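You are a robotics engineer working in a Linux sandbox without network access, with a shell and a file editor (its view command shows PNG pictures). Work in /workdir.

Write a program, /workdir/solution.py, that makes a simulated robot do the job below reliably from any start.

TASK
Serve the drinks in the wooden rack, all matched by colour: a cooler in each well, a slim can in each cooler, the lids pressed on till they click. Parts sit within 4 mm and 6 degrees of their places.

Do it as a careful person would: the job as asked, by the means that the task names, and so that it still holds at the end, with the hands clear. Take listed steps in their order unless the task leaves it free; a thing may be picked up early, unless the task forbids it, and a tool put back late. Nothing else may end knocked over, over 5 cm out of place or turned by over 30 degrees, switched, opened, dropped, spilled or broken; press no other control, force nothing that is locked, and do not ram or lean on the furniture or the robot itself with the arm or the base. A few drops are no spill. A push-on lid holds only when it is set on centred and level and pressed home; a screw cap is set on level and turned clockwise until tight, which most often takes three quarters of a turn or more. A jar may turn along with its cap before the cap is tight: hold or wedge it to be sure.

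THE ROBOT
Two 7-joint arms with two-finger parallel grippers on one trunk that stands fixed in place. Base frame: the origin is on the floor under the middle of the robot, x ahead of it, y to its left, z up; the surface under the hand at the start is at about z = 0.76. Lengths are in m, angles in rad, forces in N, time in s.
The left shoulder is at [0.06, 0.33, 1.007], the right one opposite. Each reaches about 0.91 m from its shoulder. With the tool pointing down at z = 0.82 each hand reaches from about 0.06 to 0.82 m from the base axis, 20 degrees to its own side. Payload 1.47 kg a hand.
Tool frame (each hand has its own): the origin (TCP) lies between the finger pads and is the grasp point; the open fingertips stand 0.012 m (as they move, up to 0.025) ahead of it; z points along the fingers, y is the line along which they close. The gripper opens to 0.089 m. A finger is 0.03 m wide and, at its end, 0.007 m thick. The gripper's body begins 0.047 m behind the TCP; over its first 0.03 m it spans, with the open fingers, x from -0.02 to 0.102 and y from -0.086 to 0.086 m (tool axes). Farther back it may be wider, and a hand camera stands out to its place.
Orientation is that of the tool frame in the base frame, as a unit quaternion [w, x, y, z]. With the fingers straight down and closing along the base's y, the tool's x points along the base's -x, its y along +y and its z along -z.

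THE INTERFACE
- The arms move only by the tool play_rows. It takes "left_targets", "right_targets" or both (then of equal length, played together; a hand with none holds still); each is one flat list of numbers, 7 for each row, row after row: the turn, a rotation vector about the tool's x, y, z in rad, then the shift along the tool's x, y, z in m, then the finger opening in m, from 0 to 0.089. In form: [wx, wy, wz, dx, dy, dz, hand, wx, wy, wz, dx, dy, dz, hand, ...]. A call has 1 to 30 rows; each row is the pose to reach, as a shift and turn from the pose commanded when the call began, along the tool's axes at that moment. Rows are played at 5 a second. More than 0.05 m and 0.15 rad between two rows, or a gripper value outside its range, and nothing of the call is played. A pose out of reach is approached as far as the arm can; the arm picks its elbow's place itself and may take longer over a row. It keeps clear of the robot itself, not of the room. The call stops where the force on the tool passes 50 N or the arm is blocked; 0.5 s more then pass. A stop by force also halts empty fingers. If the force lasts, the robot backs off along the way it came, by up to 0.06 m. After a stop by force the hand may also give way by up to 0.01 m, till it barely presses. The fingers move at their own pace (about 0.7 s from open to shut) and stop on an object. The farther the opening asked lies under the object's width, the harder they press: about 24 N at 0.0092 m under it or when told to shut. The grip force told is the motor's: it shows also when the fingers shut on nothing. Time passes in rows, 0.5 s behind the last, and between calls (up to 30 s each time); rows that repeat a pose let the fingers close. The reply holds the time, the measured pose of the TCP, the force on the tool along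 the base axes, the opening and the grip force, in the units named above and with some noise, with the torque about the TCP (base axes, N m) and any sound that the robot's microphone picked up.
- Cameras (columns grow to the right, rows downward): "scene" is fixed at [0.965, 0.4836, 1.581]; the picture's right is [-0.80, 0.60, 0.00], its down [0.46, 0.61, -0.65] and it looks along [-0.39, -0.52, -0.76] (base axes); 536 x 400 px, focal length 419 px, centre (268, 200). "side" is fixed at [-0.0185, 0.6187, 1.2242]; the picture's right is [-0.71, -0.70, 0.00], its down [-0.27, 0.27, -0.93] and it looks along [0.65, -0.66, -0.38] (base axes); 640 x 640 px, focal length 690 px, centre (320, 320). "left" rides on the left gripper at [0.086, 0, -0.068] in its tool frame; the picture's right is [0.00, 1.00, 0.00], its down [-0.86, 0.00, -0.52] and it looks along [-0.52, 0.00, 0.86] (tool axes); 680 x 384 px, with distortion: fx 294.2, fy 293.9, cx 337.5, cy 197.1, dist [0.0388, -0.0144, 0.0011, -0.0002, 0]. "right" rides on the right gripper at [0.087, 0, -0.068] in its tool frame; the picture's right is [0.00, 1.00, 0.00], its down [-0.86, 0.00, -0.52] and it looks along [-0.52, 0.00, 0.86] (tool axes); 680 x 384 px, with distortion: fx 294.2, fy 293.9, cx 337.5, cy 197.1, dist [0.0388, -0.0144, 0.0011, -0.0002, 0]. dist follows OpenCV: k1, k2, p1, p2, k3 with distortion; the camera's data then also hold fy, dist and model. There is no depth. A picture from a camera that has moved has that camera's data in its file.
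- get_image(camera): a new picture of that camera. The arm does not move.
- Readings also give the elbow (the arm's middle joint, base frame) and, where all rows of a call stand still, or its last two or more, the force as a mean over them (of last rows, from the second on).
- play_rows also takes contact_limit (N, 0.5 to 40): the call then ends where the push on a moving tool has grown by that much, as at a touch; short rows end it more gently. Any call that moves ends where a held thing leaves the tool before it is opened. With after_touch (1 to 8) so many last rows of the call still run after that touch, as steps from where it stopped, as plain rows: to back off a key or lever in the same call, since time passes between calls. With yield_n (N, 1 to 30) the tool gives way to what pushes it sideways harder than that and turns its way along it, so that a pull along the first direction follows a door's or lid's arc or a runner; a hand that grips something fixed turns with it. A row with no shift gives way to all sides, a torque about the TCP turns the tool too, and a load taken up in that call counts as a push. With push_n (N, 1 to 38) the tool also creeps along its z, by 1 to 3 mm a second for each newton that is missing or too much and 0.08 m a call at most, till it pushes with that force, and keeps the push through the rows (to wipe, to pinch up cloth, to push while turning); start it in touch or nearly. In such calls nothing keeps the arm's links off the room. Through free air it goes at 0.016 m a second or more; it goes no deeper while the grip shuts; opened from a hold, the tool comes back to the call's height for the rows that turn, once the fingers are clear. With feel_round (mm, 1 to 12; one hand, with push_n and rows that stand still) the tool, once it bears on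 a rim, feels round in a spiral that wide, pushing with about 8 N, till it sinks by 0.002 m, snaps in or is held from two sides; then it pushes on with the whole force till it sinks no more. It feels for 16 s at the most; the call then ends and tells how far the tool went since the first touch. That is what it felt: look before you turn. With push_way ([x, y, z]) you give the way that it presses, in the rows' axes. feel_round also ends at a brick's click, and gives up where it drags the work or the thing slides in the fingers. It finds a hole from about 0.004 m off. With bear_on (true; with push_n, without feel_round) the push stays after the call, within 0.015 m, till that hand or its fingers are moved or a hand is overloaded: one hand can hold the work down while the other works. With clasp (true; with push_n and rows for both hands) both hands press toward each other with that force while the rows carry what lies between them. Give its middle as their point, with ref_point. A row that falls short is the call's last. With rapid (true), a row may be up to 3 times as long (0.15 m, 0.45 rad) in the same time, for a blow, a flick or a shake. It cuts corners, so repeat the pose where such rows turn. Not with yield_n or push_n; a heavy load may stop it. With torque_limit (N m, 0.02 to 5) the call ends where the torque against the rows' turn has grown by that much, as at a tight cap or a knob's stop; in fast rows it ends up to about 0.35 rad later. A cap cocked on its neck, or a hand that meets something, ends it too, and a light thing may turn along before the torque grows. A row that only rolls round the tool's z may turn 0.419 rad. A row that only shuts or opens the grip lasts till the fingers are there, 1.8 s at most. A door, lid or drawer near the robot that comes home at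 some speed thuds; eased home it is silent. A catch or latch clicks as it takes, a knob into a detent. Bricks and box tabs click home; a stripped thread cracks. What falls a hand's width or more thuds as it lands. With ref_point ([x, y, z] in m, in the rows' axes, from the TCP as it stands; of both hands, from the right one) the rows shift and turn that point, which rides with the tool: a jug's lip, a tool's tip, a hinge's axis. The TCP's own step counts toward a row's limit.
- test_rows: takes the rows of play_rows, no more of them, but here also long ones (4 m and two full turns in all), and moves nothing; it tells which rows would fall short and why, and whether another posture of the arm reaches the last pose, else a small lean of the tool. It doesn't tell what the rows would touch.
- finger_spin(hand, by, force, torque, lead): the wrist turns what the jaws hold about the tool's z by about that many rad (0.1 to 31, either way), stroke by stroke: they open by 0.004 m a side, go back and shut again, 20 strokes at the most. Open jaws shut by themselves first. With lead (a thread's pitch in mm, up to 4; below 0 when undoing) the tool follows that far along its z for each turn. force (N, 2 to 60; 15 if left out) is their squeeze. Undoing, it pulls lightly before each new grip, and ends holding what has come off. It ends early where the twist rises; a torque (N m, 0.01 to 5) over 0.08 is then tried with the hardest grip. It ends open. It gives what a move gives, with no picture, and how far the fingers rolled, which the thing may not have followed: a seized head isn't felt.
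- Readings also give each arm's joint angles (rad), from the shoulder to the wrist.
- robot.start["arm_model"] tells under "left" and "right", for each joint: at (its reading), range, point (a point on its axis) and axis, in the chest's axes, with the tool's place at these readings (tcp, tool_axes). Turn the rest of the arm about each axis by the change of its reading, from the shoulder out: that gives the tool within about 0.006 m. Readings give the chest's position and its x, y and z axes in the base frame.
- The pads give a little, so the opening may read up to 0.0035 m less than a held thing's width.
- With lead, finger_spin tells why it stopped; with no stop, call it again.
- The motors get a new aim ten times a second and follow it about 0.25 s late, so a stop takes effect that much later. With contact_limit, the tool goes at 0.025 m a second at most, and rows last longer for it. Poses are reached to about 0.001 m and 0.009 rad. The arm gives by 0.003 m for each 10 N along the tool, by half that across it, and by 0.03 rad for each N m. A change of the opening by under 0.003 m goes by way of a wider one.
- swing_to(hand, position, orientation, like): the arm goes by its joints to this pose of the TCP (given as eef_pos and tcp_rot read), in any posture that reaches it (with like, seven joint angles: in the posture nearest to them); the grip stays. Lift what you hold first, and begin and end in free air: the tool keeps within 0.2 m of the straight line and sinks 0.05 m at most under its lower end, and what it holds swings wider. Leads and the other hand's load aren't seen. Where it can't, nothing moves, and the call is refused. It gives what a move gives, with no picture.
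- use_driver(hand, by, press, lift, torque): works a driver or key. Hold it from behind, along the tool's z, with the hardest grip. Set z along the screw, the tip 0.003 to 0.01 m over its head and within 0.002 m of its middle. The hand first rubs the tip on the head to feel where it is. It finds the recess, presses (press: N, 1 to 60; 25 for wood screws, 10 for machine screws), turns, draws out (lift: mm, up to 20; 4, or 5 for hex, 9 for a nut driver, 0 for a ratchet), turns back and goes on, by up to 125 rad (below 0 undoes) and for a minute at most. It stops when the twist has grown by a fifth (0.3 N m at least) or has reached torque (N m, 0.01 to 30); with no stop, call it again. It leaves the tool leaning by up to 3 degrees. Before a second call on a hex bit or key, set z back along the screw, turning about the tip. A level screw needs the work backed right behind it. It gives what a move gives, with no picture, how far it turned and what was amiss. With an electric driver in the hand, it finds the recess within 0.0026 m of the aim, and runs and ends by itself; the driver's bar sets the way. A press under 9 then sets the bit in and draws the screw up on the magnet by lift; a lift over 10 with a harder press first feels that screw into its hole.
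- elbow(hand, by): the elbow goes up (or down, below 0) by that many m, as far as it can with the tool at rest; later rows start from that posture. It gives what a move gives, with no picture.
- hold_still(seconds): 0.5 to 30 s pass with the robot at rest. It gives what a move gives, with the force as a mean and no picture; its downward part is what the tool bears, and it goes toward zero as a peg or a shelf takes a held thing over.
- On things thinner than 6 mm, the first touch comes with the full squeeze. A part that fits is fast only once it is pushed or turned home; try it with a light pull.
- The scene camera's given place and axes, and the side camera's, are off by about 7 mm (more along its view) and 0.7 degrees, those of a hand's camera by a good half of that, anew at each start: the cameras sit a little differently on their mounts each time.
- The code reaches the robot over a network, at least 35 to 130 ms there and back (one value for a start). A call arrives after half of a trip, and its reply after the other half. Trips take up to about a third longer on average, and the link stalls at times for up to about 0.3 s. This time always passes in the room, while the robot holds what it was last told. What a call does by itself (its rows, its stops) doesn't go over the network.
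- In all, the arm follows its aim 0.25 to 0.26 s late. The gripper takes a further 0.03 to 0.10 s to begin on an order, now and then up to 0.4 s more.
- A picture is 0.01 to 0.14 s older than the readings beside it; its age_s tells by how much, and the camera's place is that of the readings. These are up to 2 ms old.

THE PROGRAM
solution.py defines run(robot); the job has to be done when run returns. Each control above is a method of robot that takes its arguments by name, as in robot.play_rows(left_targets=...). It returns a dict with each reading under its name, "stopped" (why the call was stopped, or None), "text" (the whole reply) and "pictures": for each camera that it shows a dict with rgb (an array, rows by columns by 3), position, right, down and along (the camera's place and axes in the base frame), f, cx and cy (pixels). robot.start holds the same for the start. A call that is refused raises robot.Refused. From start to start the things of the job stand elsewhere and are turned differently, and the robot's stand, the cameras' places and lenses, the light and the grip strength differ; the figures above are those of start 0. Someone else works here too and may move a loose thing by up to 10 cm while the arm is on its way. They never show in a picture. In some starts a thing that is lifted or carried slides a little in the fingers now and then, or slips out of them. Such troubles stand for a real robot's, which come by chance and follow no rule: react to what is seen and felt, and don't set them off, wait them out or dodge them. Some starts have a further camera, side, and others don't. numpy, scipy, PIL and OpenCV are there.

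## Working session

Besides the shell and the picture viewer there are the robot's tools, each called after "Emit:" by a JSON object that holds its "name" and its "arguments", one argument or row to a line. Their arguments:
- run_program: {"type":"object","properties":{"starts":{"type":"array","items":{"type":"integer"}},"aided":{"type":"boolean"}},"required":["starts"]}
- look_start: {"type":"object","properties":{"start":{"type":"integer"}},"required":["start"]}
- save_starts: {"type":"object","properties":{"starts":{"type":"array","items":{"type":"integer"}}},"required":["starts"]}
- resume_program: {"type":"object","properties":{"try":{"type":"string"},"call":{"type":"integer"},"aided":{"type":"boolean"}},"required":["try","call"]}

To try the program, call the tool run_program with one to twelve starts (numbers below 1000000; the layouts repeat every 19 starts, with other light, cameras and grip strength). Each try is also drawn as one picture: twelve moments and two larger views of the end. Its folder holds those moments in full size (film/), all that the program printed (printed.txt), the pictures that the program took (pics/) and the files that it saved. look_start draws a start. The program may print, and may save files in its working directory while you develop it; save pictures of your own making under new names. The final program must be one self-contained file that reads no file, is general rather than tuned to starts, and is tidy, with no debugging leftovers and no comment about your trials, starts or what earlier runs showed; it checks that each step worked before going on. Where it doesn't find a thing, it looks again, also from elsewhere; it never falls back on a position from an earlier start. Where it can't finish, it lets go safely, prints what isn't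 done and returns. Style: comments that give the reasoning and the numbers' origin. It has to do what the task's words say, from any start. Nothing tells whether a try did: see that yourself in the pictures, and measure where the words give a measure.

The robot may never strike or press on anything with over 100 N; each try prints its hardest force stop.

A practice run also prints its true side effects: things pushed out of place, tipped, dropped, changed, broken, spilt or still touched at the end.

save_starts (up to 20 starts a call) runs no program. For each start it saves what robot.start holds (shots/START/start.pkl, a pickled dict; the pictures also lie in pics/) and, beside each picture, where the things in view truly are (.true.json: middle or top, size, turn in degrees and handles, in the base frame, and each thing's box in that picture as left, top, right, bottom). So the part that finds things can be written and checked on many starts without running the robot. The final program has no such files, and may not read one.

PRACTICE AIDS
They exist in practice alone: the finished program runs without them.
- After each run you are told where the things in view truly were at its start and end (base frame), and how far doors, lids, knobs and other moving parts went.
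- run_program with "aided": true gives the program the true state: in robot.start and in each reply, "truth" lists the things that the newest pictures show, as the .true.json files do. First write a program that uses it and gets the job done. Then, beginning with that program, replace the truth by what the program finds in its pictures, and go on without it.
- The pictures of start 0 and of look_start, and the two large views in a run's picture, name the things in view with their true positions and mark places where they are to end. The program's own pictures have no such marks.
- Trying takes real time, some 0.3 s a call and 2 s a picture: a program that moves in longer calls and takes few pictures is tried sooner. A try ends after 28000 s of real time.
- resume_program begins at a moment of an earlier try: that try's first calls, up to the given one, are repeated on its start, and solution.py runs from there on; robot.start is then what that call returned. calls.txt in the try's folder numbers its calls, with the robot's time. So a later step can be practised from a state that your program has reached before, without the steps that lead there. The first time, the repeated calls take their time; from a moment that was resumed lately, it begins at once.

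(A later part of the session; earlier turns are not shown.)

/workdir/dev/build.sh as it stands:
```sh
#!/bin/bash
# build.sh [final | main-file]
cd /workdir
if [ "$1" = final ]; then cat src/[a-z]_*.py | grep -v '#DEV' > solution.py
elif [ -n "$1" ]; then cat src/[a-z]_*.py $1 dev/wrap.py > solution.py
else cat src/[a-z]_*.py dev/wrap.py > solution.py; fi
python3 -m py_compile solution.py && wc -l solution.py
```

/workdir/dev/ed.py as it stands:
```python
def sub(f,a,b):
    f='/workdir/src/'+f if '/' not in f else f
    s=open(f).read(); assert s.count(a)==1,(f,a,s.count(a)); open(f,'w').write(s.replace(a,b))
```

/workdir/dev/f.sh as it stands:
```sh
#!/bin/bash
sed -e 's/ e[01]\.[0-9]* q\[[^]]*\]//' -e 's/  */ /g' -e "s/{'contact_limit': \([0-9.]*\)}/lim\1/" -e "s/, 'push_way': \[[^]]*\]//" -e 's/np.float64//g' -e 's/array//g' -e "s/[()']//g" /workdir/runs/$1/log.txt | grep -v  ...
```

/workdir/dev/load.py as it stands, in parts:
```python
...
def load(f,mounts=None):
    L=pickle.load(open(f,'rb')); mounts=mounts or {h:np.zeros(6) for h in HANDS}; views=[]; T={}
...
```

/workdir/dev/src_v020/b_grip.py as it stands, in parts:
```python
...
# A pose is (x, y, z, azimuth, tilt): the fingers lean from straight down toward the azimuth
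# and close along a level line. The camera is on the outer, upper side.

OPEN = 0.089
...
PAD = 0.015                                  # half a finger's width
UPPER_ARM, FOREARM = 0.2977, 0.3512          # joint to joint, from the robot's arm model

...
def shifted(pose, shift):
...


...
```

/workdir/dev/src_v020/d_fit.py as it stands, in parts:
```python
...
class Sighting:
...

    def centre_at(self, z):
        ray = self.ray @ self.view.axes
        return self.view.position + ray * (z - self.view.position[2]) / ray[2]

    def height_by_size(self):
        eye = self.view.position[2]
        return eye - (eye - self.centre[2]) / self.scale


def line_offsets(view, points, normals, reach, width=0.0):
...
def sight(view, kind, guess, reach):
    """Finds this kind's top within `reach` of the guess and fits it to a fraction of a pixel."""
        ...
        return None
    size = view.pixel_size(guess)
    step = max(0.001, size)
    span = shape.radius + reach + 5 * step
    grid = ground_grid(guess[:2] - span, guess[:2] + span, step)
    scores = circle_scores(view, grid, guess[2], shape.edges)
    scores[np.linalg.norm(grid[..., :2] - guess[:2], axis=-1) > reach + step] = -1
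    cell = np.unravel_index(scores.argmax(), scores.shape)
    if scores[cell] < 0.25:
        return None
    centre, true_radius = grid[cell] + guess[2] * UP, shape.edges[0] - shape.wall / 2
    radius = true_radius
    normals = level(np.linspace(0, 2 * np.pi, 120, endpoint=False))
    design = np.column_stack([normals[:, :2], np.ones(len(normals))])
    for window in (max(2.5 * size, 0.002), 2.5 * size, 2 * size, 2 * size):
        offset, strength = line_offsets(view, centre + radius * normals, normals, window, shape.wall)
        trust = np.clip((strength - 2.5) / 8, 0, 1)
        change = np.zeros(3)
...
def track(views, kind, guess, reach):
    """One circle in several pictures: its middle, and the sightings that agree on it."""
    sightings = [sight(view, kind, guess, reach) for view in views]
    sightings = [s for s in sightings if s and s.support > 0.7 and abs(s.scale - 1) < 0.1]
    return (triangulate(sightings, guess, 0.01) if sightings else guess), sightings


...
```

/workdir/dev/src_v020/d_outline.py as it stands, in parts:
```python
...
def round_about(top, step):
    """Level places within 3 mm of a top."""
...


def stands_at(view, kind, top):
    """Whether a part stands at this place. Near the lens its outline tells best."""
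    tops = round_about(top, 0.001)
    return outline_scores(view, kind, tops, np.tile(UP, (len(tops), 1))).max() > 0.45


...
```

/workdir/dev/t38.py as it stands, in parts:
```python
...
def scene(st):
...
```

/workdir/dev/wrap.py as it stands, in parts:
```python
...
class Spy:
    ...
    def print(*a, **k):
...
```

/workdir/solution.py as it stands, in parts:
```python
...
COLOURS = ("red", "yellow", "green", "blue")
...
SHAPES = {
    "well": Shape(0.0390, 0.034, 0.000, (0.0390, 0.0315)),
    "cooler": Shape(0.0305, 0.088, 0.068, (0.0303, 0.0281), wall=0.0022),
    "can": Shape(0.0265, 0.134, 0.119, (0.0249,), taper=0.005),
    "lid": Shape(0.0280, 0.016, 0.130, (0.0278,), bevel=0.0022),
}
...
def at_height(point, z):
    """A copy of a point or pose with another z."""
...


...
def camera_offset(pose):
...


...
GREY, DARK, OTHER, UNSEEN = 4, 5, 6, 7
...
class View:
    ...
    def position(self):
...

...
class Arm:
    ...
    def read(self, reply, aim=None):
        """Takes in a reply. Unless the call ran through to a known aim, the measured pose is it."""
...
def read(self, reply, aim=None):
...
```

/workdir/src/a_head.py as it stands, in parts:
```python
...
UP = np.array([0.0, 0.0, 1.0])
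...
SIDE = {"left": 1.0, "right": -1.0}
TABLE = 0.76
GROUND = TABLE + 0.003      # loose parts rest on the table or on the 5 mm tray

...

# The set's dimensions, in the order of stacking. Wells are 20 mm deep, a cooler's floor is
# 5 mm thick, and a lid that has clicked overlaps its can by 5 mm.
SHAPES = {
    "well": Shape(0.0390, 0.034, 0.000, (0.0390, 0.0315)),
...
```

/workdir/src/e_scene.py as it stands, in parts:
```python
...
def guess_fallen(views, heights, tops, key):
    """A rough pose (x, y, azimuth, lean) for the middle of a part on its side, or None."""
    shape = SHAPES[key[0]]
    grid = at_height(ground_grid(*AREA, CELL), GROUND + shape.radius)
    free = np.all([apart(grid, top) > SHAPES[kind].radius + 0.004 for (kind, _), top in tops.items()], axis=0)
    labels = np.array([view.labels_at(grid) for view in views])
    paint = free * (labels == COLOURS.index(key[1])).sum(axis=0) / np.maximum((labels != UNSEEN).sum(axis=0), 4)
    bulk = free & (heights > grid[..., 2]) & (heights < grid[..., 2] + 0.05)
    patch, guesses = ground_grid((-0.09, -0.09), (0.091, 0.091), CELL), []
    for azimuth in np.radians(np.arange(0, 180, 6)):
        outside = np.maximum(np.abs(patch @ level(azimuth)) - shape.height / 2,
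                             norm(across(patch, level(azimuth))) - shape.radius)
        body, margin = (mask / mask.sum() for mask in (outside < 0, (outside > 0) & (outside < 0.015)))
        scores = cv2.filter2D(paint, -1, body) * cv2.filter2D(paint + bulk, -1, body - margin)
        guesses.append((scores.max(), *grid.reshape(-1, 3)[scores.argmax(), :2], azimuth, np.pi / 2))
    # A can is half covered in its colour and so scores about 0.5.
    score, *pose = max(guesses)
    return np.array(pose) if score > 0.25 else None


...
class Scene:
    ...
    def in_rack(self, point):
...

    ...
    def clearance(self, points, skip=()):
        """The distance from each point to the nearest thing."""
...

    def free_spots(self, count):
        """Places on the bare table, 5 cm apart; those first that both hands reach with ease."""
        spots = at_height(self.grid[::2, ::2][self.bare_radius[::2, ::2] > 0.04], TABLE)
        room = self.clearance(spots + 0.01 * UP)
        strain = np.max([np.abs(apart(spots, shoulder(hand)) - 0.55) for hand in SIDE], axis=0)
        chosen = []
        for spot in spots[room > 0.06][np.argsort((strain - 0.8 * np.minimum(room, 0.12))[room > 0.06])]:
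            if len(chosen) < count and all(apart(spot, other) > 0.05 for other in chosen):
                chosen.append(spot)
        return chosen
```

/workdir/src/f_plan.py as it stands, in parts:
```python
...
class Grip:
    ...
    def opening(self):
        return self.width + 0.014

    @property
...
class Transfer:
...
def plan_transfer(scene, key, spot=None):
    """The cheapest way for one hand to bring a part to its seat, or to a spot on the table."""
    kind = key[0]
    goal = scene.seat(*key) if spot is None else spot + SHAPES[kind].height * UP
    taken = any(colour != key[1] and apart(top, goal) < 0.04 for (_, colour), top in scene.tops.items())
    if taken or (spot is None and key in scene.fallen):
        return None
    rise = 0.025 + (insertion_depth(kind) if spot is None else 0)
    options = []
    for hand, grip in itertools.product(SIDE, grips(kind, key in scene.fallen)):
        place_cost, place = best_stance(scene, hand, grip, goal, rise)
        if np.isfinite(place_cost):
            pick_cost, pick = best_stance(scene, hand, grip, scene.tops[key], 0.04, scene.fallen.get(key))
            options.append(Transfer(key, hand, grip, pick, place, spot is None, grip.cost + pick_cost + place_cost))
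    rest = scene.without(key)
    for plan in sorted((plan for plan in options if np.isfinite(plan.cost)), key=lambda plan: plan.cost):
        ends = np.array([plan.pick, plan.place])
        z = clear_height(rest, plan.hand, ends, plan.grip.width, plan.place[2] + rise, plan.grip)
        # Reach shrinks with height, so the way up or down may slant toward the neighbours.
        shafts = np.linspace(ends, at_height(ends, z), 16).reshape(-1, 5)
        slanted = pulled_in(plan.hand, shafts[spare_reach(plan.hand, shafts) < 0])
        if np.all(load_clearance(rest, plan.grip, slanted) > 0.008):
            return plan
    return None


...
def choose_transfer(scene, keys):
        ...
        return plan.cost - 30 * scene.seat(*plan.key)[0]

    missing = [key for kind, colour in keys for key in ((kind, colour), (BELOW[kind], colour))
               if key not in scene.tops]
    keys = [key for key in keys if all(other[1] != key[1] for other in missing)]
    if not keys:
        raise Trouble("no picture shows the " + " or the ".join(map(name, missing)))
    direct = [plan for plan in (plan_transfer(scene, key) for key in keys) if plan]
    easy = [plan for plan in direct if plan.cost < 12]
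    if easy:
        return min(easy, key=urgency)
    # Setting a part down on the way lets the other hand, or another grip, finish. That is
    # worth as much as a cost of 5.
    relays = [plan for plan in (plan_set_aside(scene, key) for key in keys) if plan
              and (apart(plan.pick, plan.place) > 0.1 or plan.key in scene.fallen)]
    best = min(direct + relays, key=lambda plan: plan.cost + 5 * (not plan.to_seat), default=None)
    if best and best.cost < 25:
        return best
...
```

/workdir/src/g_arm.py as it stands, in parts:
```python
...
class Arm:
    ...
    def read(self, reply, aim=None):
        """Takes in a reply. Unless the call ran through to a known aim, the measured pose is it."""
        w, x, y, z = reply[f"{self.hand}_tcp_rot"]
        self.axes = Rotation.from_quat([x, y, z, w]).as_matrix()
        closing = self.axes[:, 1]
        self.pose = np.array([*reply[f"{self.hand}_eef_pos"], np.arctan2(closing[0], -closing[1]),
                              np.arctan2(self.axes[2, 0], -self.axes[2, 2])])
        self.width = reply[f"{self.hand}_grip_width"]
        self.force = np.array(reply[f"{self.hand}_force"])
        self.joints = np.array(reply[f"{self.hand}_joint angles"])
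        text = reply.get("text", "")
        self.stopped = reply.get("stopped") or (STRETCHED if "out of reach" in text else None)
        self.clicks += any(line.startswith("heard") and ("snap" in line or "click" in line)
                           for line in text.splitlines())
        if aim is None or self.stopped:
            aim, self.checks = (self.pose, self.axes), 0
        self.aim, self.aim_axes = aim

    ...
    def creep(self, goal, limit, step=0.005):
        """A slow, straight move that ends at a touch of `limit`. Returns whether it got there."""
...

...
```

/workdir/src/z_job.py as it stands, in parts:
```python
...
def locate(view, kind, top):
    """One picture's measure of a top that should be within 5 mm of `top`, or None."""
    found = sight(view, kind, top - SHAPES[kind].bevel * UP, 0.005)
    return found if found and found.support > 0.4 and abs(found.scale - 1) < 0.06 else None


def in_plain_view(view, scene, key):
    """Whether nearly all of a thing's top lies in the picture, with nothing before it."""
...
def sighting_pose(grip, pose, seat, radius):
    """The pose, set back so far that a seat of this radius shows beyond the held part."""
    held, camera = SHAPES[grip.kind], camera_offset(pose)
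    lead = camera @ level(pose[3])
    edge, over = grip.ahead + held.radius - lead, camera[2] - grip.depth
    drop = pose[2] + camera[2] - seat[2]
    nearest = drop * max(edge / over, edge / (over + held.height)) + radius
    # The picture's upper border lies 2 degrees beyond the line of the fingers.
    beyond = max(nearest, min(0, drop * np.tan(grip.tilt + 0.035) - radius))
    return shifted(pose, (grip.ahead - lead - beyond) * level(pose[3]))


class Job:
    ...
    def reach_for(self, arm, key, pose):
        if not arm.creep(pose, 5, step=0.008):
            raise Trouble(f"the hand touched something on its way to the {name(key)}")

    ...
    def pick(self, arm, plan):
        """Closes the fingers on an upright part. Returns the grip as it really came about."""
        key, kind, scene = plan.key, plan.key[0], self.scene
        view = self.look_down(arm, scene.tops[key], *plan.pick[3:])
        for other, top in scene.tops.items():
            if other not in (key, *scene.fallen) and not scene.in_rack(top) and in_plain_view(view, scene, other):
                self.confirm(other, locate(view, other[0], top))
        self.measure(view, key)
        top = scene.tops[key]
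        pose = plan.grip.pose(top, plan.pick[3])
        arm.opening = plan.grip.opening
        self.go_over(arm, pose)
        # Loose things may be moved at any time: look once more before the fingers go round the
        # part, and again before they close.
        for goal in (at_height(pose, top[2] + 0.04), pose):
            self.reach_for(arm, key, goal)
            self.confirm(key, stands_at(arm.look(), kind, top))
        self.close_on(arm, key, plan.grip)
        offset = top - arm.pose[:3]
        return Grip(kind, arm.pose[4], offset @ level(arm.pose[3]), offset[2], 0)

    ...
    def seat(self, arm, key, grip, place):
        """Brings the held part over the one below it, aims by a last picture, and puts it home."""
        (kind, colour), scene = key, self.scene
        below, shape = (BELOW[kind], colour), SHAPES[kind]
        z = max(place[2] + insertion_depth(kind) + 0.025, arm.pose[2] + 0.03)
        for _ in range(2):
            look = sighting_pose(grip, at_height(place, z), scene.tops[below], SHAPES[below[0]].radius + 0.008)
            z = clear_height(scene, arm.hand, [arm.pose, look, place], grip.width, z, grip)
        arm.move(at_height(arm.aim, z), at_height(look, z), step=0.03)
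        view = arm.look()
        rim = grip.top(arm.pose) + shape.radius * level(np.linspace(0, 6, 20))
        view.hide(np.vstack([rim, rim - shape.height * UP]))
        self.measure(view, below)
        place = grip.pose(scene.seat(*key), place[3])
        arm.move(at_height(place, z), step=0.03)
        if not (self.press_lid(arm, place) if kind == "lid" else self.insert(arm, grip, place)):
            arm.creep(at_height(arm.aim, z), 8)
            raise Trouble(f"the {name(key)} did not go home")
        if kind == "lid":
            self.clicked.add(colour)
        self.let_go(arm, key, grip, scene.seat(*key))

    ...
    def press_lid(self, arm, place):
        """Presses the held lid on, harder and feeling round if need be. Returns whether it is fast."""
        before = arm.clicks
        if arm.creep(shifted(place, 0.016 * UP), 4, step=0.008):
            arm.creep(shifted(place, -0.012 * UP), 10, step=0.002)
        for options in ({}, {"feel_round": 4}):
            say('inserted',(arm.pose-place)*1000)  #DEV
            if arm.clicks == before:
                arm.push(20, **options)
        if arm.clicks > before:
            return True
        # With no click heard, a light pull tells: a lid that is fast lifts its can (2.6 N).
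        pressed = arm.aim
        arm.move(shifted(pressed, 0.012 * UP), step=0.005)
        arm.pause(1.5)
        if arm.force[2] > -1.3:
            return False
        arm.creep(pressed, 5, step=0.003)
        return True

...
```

```bash
cd /workdir; bash dev/f.sh 038_start406 | grep -E -A14 "^measure can" | grep -vE "^[0-9]+ pic|^inserted" | cut -c1-200 | head -60
```

```text
measure can, green moved, [ 0.2, -0.2], err, [ 0.4, -0.1], size -1.7 sup 1.00
63 R 6 t540 [ 776.6 -140.1 967.1] az15 t16.2 F [-0.3 0. -0.1] g54.8/28 [green lid rel [ 0.4 -0. -12.1] tilt 0]
64 R 2 t541 [ 777.9 -140.6 952.9] az15 t16.2 F [ 0.2 -0.1 -0.4] g54.8/28 lim4 [green can rel [ -1.9 0.1 -39.9] tilt 0] [green lid rel [ -0. -0.4 -11.9] tilt 0]
65 R 15 t545 [ 776.9 -140.8 935.8] az15 t16.1 F [-0.6 0. 0.9] g54.8/28 lim10 TOUCH [heard: snap] [green can rel [ 0. -0.2 -22.8] tilt 0] [green lid rel [ 0. -0.2 -11.8] tilt 0]
66 R 3 t546 [ 777.4 -140.6 935.6] az15 t16.7 F [-2.7 -1.8 14.8] g54.8/28 {push_n: 20} [green can rel [ -0.5 -0.3 -22.6] tilt 1] [green lid rel [ 0.7 0.4 -11.6] tilt 0]
67 R 4 t547 [ 777.6 -140.1 935.9] az15 t16.5 F [-0.4 -0.4 2.3] g54.8/28 lim2 TOUCH [green can rel [ -0.6 0.3 -22.9] tilt 1] [green lid rel [ 0.4 -0. -11.9] tilt 1]
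68 R 3 t564 [ 777.9 -141.4 935.9] az16 t16.7 F [-1.7 0.9 9.4] g54.8/28 {push_n: 20, feel_round: 4} [the right tool went since the first touch: [0.0005, -0.0007, -0.0001]] [green can rel [ -0.8 0.6 -22
69 R 4 t565 [ 778.4 -141.6 936.1] az15 t16.3 F [0. 1.4 1. ] g54.8/28 lim2 TOUCH [green can rel [ -1.2 1. -23.1] tilt 1] [green lid rel [ -0.2 0.7 -11.1] tilt 1]
70 R 6 t567 [ 778.6 -142.1 946.4] az16 t15.8 F [-0.2 0.5 -2.1] g54.8/28 [green can rel [ -1.5 0.5 -22.4] tilt 1] [green lid rel [ -0.6 0.3 -11.4] tilt 1]
71 R 0 t569 [ 778.6 -142.1 946.4] az16 t15.8 F [-0.1 -0.2 -3.3] g54.8/27 {seconds: 1.5} [green can rel [ -1.5 0.5 -22.4] tilt 1] [green lid rel [ -0.6 0.3 -11.4] tilt 1]
72 R 4 t570 [ 777.7 -141.4 936.2] az15 t16.3 F [ 0.5 -0.1 -2.7] g54.8/28 lim5 [green can rel [ -0.6 0.6 -23.2] tilt 1] [green lid rel [ 0.4 0.3 -11.2] tilt 1]
73 R 1 t572 [ 777.8 -141.4 936.4] az15 t16.3 F [-0.4 0.1 0.1] g70.0/0 [green can rel [ -1.6 0.9 -23.4] tilt 0] [green lid rel [ -1.6 0.9 -12.4] tilt 0]
74 R 4 t573 [ 778. -141.5 956.9] az16 t16.3 F [-0.7 -0.2 -0.7] g70.0/0 lim8 [green can rel [ -1.8 1. -43.9] tilt 0] [green lid rel [ -1.8 1. -32.9] tilt 0]
--
measure can, blue moved, [ 0.1, -0.1], err, [-0.1, 0.1], size -1.0 sup 0.85
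88 R 6 t601 [ 773.8 -237.7 967.4] az15 t29.9 F [ 0.8 -0.4 0.4] g56.0/28 [blue lid rel [ 3.3 -0.2 -12.4] tilt 0]
89 R 2 t602 [ 772.7 -238. 954.1] az15 t29.9 F [0.7 0.6 0.5] g56.0/28 lim4 [blue can rel [ 3.7 1.1 -41.1] tilt 0] [blue lid rel [ 3.4 0.1 -13.1] tilt 0]
90 R 15 t606 [ 774. -236.5 936.9] az15 t30.5 F [-0.7 -0.2 1.1] g56.0/28 lim10 TOUCH [heard: snap] [blue can rel [ 3. -0.3 -23.9] tilt 1] [blue lid rel [ 3. -0.3 -12.9] tilt 1]
91 R 3 t607 [ 775.2 -236. 936.8] az15 t30.8 F [-2.7 -0.3 15.9] g56.0/28 {push_n: 20} [blue can rel [ 3. 0.3 -23.8] tilt 1] [blue lid rel [ 3.9 0. -12.8] tilt 1]
92 R 4 t608 [ 774.2 -236. 936.9] az15 t30.7 F [-0.2 0.1 1.5] g56.0/28 lim2 TOUCH [blue can rel [ 3. 0.3 -23.9] tilt 1] [blue lid rel [ 3.9 0. -12.9] tilt 1]
93 R 3 t625 [ 774.6 -236.9 936.4] az15 t30.7 F [-1. 0.8 7.3] g56.0/28 {push_n: 20, feel_round: 4} [the right tool went since the first touch: [0.0, 0.0001, -0.0004]] [blue can rel [ 2.6 0.3 -23.4] til
94 R 4 t626 [ 774.3 -237.3 936.5] az16 t30.3 F [ 0.4 -0.2 0. ] g56.0/28 lim2 TOUCH [blue can rel [ 3. 0.5 -23.5] tilt 0] [blue lid rel [ 3.9 0.2 -12.5] tilt 0]
95 R 6 t628 [ 774.6 -237.8 946.9] az16 t30.0 F [-0.6 0.7 -2.6] g56.0/28 [blue can rel [ 2.3 -0.8 -23.9] tilt 0] [blue lid rel [ 3.5 -0.2 -11.9] tilt 0]
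96 R 0 t630 [ 774.6 -237.8 946.9] az16 t30.0 F [-0.5 -0.5 -2.8] g56.0/28 {seconds: 1.5} [blue can rel [ 2.3 -0.8 -23.9] tilt 0] [blue lid rel [ 3.5 -0.2 -11.9] tilt 0]
97 R 4 t632 [ 773.4 -237.5 937.5] az16 t30.4 F [-1.4 0.1 -2. ] g56.0/28 lim5 [blue can rel [ 3.9 0.5 -23.5] tilt 0] [blue lid rel [ 3.6 -0.5 -12.5] tilt 0]
98 R 1 t633 [ 773.5 -237.5 938. ] az16 t30.4 F [-0.3 -0.6 0.2] g69.5/0 [blue can rel [ 3.8 0.5 -25. ] tilt 0] [blue lid rel [ 3.8 0.5 -14. ] tilt 0]
99 R 4 t634 [ 773. -237.2 957. ] az16 t30.4 F [ 0.7 -0.7 -0.3] g69.5/0 lim8 [blue can rel [ 4.2 0.1 -44. ] tilt 0] [blue lid rel [ 4.2 0.1 -33. ] tilt 0]
--
measure can, red moved, [-0.2, -0.4], err, [-0.7, -0.3], size -1.8 sup 0.99
113 L 5 t664 [ 678.8 -142.7 966.1] az-37 t22.9 F [-0.7 0.2 -0.4] g55.0/28 [red lid rel [ 1.1 0.5 -12.1] tilt 0]
114 L 2 t665 [ 679. -143.7 952.7] az-38 t22.9 F [ 0. -0.6 -0.8] g55.0/28 lim4 [red can rel [ 0.4 1.2 -39.7] tilt 0] [red lid rel [ 1. 0.4 -11.7] tilt 0]
115 L 15 t669 [ 679.7 -143.8 938.2] az-38 t23.5 F [0.5 0. 1.4] g55.9/28 lim10 TOUCH [red can rel [ -0.3 0.8 -25.2] tilt 0] [red lid rel [ 1.8 -0.2 -12.2] tilt 6]
116 L 3 t670 [ 681.7 -143.7 936.1] az-37 t24.1 F [-0.3 2.2 12.5] g55.1/28 {push_n: 20} [heard: snap] [red can rel [ -0.4 -0.7 -23.1] tilt 1] [red lid rel [ 1.8 -0.2 -12.1] tilt 2]
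117 L 4 t671 [ 681.6 -143.4 936.2] az-37 t23.6 F [0.8 0.2 0.8] g55.1/28 lim2 TOUCH [red can rel [ -0.1 -0.8 -23.2] tilt 1] [red lid rel [ 0.7 -0.2 -11.2] tilt 1]
118 L 3 t688 [ 683.7 -144.7 936.2] az-35 t23.2 F [-1.2 2.3 7.7] g55.1/28 {push_n: 20, feel_round: 4} [the left tool went since the first touch: [0.0026, -0.0004, 0.0002]] [red can rel [ -1.8 -0.4 -22.
119 L 4 t690 [ 683.3 -145. 936.4] az-36 t23.2 F [-0.5 0.9 1. ] g55.1/28 lim2 TOUCH [red can rel [ -1.6 0.1 -22.4] tilt 2] [red lid rel [ 1.2 -0.4 -11.4] tilt 2]
120 L 6 t692 [ 684.5 -144.4 946.2] az-35 t23.0 F [ 0.1 0.4 -3.3] g55.1/28 [red can rel [ -2.3 -1.1 -23.2] tilt 3] [red lid rel [ 0.8 -0.2 -11.2] tilt 3]
121 R 0 t694 [ 360.3 -380.7 1141.6] az0 t17.2 F [0.5 0.6 0.3] g69.5/0 {seconds: 1.5} 
122 L 4 t695 [ 683.4 -145. 937.1] az-35 t22.9 F [ 0.2 0.5 -2.8] g55.1/27 lim5 [red can rel [ -2.5 -0.6 -22.1] tilt 3] [red lid rel [ 1.1 -0.5 -11.1] tilt 3]
123 L 1 t696 [ 683.4 -144.9 938. ] az-36 t23.2 F [-0.5 0.1 0.5] g70.6/0 [red can rel [ -3.9 -0.4 -25. ] tilt 0] [red lid rel [ -3.9 -0.4 -14. ] tilt 0]
124 L 4 t697 [ 683.3 -144.9 957.9] az-36 t23.1 F [ 0.4 -0.3 0.1] g70.6/0 lim8 [red lid rel [ -3.8 -0.4 -33.9] tilt 0]
--
measure can, yellow moved, [-0.5, -0.6], err, [-0.6, -0.6], size -1.6 sup 0.98
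138 L 6 t725 [ 676.5 -232.9 974. ] az-42 t37.0 F [-0.1 0.5 -0.9] g55.9/28 [yellow lid rel [ 6.1 -0. -13. ] tilt 0]
139 L 3 t726 [ 676.3 -234.4 954.2] az-43 t36.9 F [-0.4 1. -0.2] g55.9/28 lim4 [yellow can rel [ 5.9 0.5 -41.2] tilt 0] [yellow lid rel [ 6.6 -0.2 -13.2] tilt 0]
140 L 15 t730 [ 676. -234.3 937.2] az-43 t37.2 F [ 0.5 -0.3 2.6] g55.9/28 lim10 TOUCH [heard: snap] [yellow can rel [ 6.9 -0.1 -24.2] tilt 0] [yellow lid rel [ 6.9 -0.1 -13.2] tilt 0]
141 L 3 t731 [ 677.4 -234.9 936.8] az-43 t38.0 F [-2.1 2.9 14.1] g55.9/28 {push_n: 20} [yellow can rel [ 6.2 0.1 -23.8] tilt 1] [yellow lid rel [ 6.2 0.1 -12.8] tilt 1]
142 L 4 t732 [ 676.6 -235.1 937. ] az-42 t37.5 F [0. 1.6 1.2] g55.9/27 lim2 TOUCH [yellow can rel [ 5.9 0.1 -24. ] tilt 0] [yellow lid rel [ 5.9 0.1 -13. ] tilt 0]
143 L 3 t750 [ 675.6 -235. 936.9] az-42 t38.0 F [1.7 0.6 7.5] g55.2/28 {push_n: 20, feel_round: 4} [the left tool went since the first touch: [-0.0008, 0.0004, -0.0002]] [yellow can rel [ 5.9 0. -23.9
144 L 4 t751 [ 674.2 -235.1 937.1] az-42 t37.3 F [ 1.1 -0.5 1.3] g55.2/27 lim2 TOUCH [yellow can rel [ 6.2 0.4 -24.1] tilt 0] [yellow lid rel [ 6.8 -0.4 -13.1] tilt 0]
145 L 6 t753 [ 673.2 -235.3 947.9] az-42 t36.8 F [-0.3 -0.2 -3.7] g55.2/28 [yellow can rel [ 6.8 1.2 -23.9] tilt 1] [yellow lid rel [ 6.7 -0.2 -12.9] tilt 0]
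146 R 0 t755 [ 360.3 -380.7 1141.6] az0 t17.2 F [ 0.2 -0.4 0. ] g69.5/0 {seconds: 1.5} 
147 L 4 t756 [ 674. -234.4 937.3] az-42 t37.3 F [-0.6 0.4 -2.6] g55.2/27 lim5 [yellow can rel [ 7.5 0.7 -24.3] tilt 0] [yellow lid rel [ 6.8 -0. -13.3] tilt 0]
148 L 1 t757 [ 674.5 -234.4 938.7] az-42 t37.4 F [-1. 0.1 0.4] g70.0/0 [yellow can rel [ 7.9 1. -25.7] tilt 0] [yellow lid rel [ 7.9 1. -14.7] tilt 0]
149 L 4 t758 [ 674.3 -233.5 956.8] az-42 t37.3 F [ 0.2 0. -0.5] g70.0/0 lim8 [yellow can rel [ 8.7 0.5 -43.8] tilt 0] [yellow lid rel [ 8.7 0.5 -32.8] tilt 0]
```

```bash
cd /workdir; python3 - <<'E'
import pickle
L=pickle.load(open('runs/034_start408/log.pkl','rb'))
print([k for k in L[0][3] if 'force' in k], L[0][3].get('right_mean force'))
E
cd dev; python3 - <<'E'
from ed import sub
sub('g_arm.py','''        self.force = np.array(reply[f"{self.hand}_force"])
''','''        self.force = np.array(reply.get(f"{self.hand}_mean force", reply[f"{self.hand}_force"]))
''')
sub('z_job.py','''        arm.creep(pressed, 5, step=0.003)
''','''        arm.creep(shifted(pressed, -0.004 * UP), 5, step=0.003)
''')
E
cd ..; grep -n "\.force" src/*.py; bash dev/build.sh
```

```text
['left_force', 'left_mean force', 'left_finger_force', 'right_force', 'right_mean force', 'right_finger_force'] [0.17, 1.1, 1.93]
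src/g_arm.py:48:        self.force = np.array(reply.get(f"{self.hand}_mean force", reply[f"{self.hand}_force"]))
src/z_job.py:202:        if arm.force[2] > -1.3:
1553 solution.py
```

```bash
cd /workdir; bash dev/build.sh final; grep -nE "say\(|TRUE|SPY|truth|dev limit|DEV" solution.py; awk 'length>110{print FILENAME": "FNR": "length}' solution.py; awk 'length>100' solution.py | wc -l; python3 -m pyflakes solution.py 2>&1 | head; python3 - <<'E'
import ast,re
src=open('/workdir/solution.py').read(); tree=ast.parse(src)
names=[n.name for n in ast.walk(tree) if isinstance(n,(ast.FunctionDef,ast.ClassDef))]+[t.id for n in tree.body if isinstance(n,ast.Assign) for x in n.targets for t in ast.walk(x) if isinstance(t,ast.Name)]
print('unused:',[n for n in names if len(re.findall(r'\b'+n+r'\b',src))<2])
attrs=set(re.findall(r'self\.(\w+)\s*=',src)); print('attrs once:',[a for a in attrs if len(re.findall(r'\.'+a+r'\b',src))<2])
print([(n.name,n.end_lineno-n.lineno) for n in ast.walk(tree) if isinstance(n,ast.FunctionDef) and n.end_lineno-n.lineno>30])
E
grep -niE "start|trial|run |tried|seen|earlier|practice" solution.py | grep -E "#|\"\"\"" 
```

```text
1477 solution.py
solution.py: 672: 112
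solution.py: 958: 116
solution.py: 1292: 114
solution.py: 1326: 111
51
python3.13: No module named pyflakes
unused: ['run', '__post_init__', 'centre_at', 'height_by_size']
attrs once: []
[('height_map', 31), ('choose_transfer', 33)]
49:    """A step did not work out; the message tells what was seen or felt."""
93:    """Distance as seen from above."""
342:    scale: float        # seen size over true size; above 1 it stands higher than assumed
649:            # Whatever was seen, the way to it is empty up to its last 20 mm.
720:    # The outline's score has many small peaks, so a shrinking cloud of trial poses climbs it.
779:        # since the part below was last seen.
```

```bash
cd /workdir/dev; python3 - <<'E'
from ed import sub
sub('d_fit.py','''
    def centre_at(self, z):
        ray = self.ray @ self.view.axes
        return self.view.position + ray * (z - self.view.position[2]) / ray[2]

    def height_by_size(self):
        eye = self.view.position[2]
        return eye - (eye - self.centre[2]) / self.scale
''','''    def height_by_size(self): return self.view.position[2] - (self.view.position[2] - self.centre[2]) / self.scale  #DEV
''')
sub('e_scene.py','''    paint = free * (labels == COLOURS.index(key[1])).sum(axis=0) / np.maximum((labels != UNSEEN).sum(axis=0), 4)
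''','''    coloured, seen = (labels == COLOURS.index(key[1])).sum(axis=0), (labels != UNSEEN).sum(axis=0)
    paint = free * coloured / np.maximum(seen, 4)
''')
sub('e_scene.py','a shrinking cloud of trial poses climbs it','a shrinking cloud of poses climbs it')
sub('f_plan.py','''            options.append(Transfer(key, hand, grip, pick, place, spot is None, grip.cost + pick_cost + place_cost))
''','''            cost = grip.cost + pick_cost + place_cost
            options.append(Transfer(key, hand, grip, pick, place, spot is None, cost))
''')
sub('z_job.py','''            if other not in (key, *scene.fallen) and not scene.in_rack(top) and in_plain_view(view, scene, other):
''','''            loose = other not in (key, *scene.fallen) and not scene.in_rack(top)
            if loose and in_plain_view(view, scene, other):
''')
sub('z_job.py','''        for _ in range(2):
            look = sighting_pose(grip, at_height(place, z), scene.tops[below], SHAPES[below[0]].radius + 0.008)
''','''        # The height sets the place to look from, and the way there sets the height.
        for _ in range(2):
            look = sighting_pose(grip, at_height(place, z), scene.tops[below], SHAPES[below[0]].radius)
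''')
sub('z_job.py','''    """The pose, set back so far that a seat of this radius shows beyond the held part."""
    held, camera = SHAPES[grip.kind], camera_offset(pose)
''','''    """The pose, set back so far that a seat of this radius shows 8 mm beyond the held part."""
    held, camera, radius = SHAPES[grip.kind], camera_offset(pose), radius + 0.008
''')
E
cd ..; bash dev/build.sh final; awk 'length>110{print FILENAME": "FNR": "length}' solution.py; sed -n 1,20p solution.py; grep -n "^# -----" solution.py
```

```text
1473 solution.py
"""Serve four drinks in the rack: coolers into wells, cans into coolers, lids onto cans.

Every part is an upright cylinder, so it is found as a level circle in the hand cameras'
pictures. Units are metres, radians and newtons; places are in the base frame.
"""
import collections
import contextlib
import copy
import itertools
from dataclasses import dataclass

import cv2
import numpy as np
from scipy import ndimage
from scipy.optimize import least_squares
from scipy.spatial.transform import Rotation

UP = np.array([0.0, 0.0, 1.0])
COLOURS = ("red", "yellow", "green", "blue")
SIDE = {"left": 1.0, "right": -1.0}
104:# ---------------------------------------------------------------- the arm's shape
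211:# ---------------------------------------------------------------- pictures
335:# ---------------------------------------------------------------- circles
505:# ---------------------------------------------------------------- the scene
801:# ---------------------------------------------------------------- planning
1006:# ---------------------------------------------------------------- moving
1177:# ---------------------------------------------------------------- the job
```

```bash
cd /workdir/dev; python3 - <<'E'
from ed import sub
sub('a_head.py','''Every part is an upright cylinder, so it is found as a level circle in the hand cameras'
pictures. Units are metres, radians and newtons; places are in the base frame.
''','''Both hand cameras first survey the table. Every part is a cylinder, so it is found as a level
circle, and the same circles give the cameras' mounting errors; all else becomes a height map
to keep clear of. Each move is then planned on that scene, aimed by close pictures, ended by
touch and checked by another picture. Any surprise leads to a new survey and a new plan.

Units are metres, radians and newtons; places are in the base frame.
''')
sub('a_head.py','''TABLE = 0.76
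''','''TABLE = 0.76                # as given with the robot
''')
sub('a_head.py','''# The set's dimensions, in the order of stacking. Wells are 20 mm deep, a cooler's floor is
# 5 mm thick, and a lid that has clicked overlaps its can by 5 mm.
''','''# The set's measured dimensions, in the order of stacking. Wells are 20 mm deep, a cooler's floor
# is 5 mm thick, and a lid that has clicked overlaps its can by 5 mm.
''')
sub('b_grip.py','''# and close along a level line. The camera is on the outer, upper side.
''','''# and close along a level line. The camera is on the outer, upper side. Lengths come from the
# robot's description and its arm model.
''')
sub('b_grip.py','''# joint to joint, from the robot's arm model''','''# joint to joint''')
sub('d_fit.py','''    """One circle in several pictures: its middle, and the sightings that agree on it."""
''','''    """One circle in several pictures: its middle, and the sightings that agree on it."""
    # The arcs of other things can pass for half a circle, but not for 70 % of one.
''')
sub('d_fit.py','''    if scores[cell] < 0.25:
''','''    if scores[cell] < 0.25:          # no more than chance edges give
''')
sub('d_outline.py','''    tops = round_about(top, 0.001)
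''','''    # Fingers and shadow take up to half of the outline; chance edges score under 0.3.
    tops = round_about(top, 0.001)
''')
sub('e_scene.py','''        room = self.clearance(spots + 0.01 * UP)
''','''        room = self.clearance(spots + 0.01 * UP)
        # 0.55 m from the shoulder is the middle of the range in which a hand can lean freely.
''')
sub('f_plan.py','''    easy = [plan for plan in direct if plan.cost < 12]
''','''    # 12 is the cost of 5 mm of room, or of several lesser drawbacks together.
    easy = [plan for plan in direct if plan.cost < 12]
''')
sub('f_plan.py','''        return self.width + 0.014
''','''        """7 mm a side takes up the errors of sight and arm, and stays narrow between neighbours."""
        return self.width + 0.014
''')
sub('z_job.py','''    found = sight(view, kind, top - SHAPES[kind].bevel * UP, 0.005)
''','''    found = sight(view, kind, top - SHAPES[kind].bevel * UP, 0.005)
    # A finger may hide half of it. From 0.2 m, 6 % in size is 12 mm in height.
''')
sub('z_job.py','''        if not arm.creep(pose, 5, step=0.008):
''','''        # 5 N is well above the force readings' noise of 1 N.
        if not arm.creep(pose, 5, step=0.008):
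''')
sub('z_job.py','''        before = arm.clicks
''','''        before = arm.clicks
        # A lid snaps on at 10 to 15 N. Much more than 20 N would push it through the fingers.
''')
E
cd ..; bash dev/build.sh final; awk 'length>110{print FILENAME": "FNR": "length}' solution.py; grep -nE "say\(|TRUE|SPY|truth|dev limit|DEV" solution.py; OMP_NUM_THREADS=1 python3 dev/t5.py 3 8; cp solution.py dev/final_039.py
```

```text
1486 solution.py
3 gco:R20 rco:R10 yco:R20 bco:L47(c12 g10 a14 d3 r2)>0.39,0.01 bco:R10 gca:R20 bca:R20 yca:R10 rca:R10 gli:R16 bli:R23 rli:R23 yli:R37(c9 g15 a6 d-13 r9) 15s
8 bco:R10 gco:R20 rco:R10 yco:R20 gca:R20 bca:R20 yca:R10 rca:R10 gli:R16 bli:R23 rli:R30 yli:R37(c10 g15 a6 d-13 r5) 14s
```

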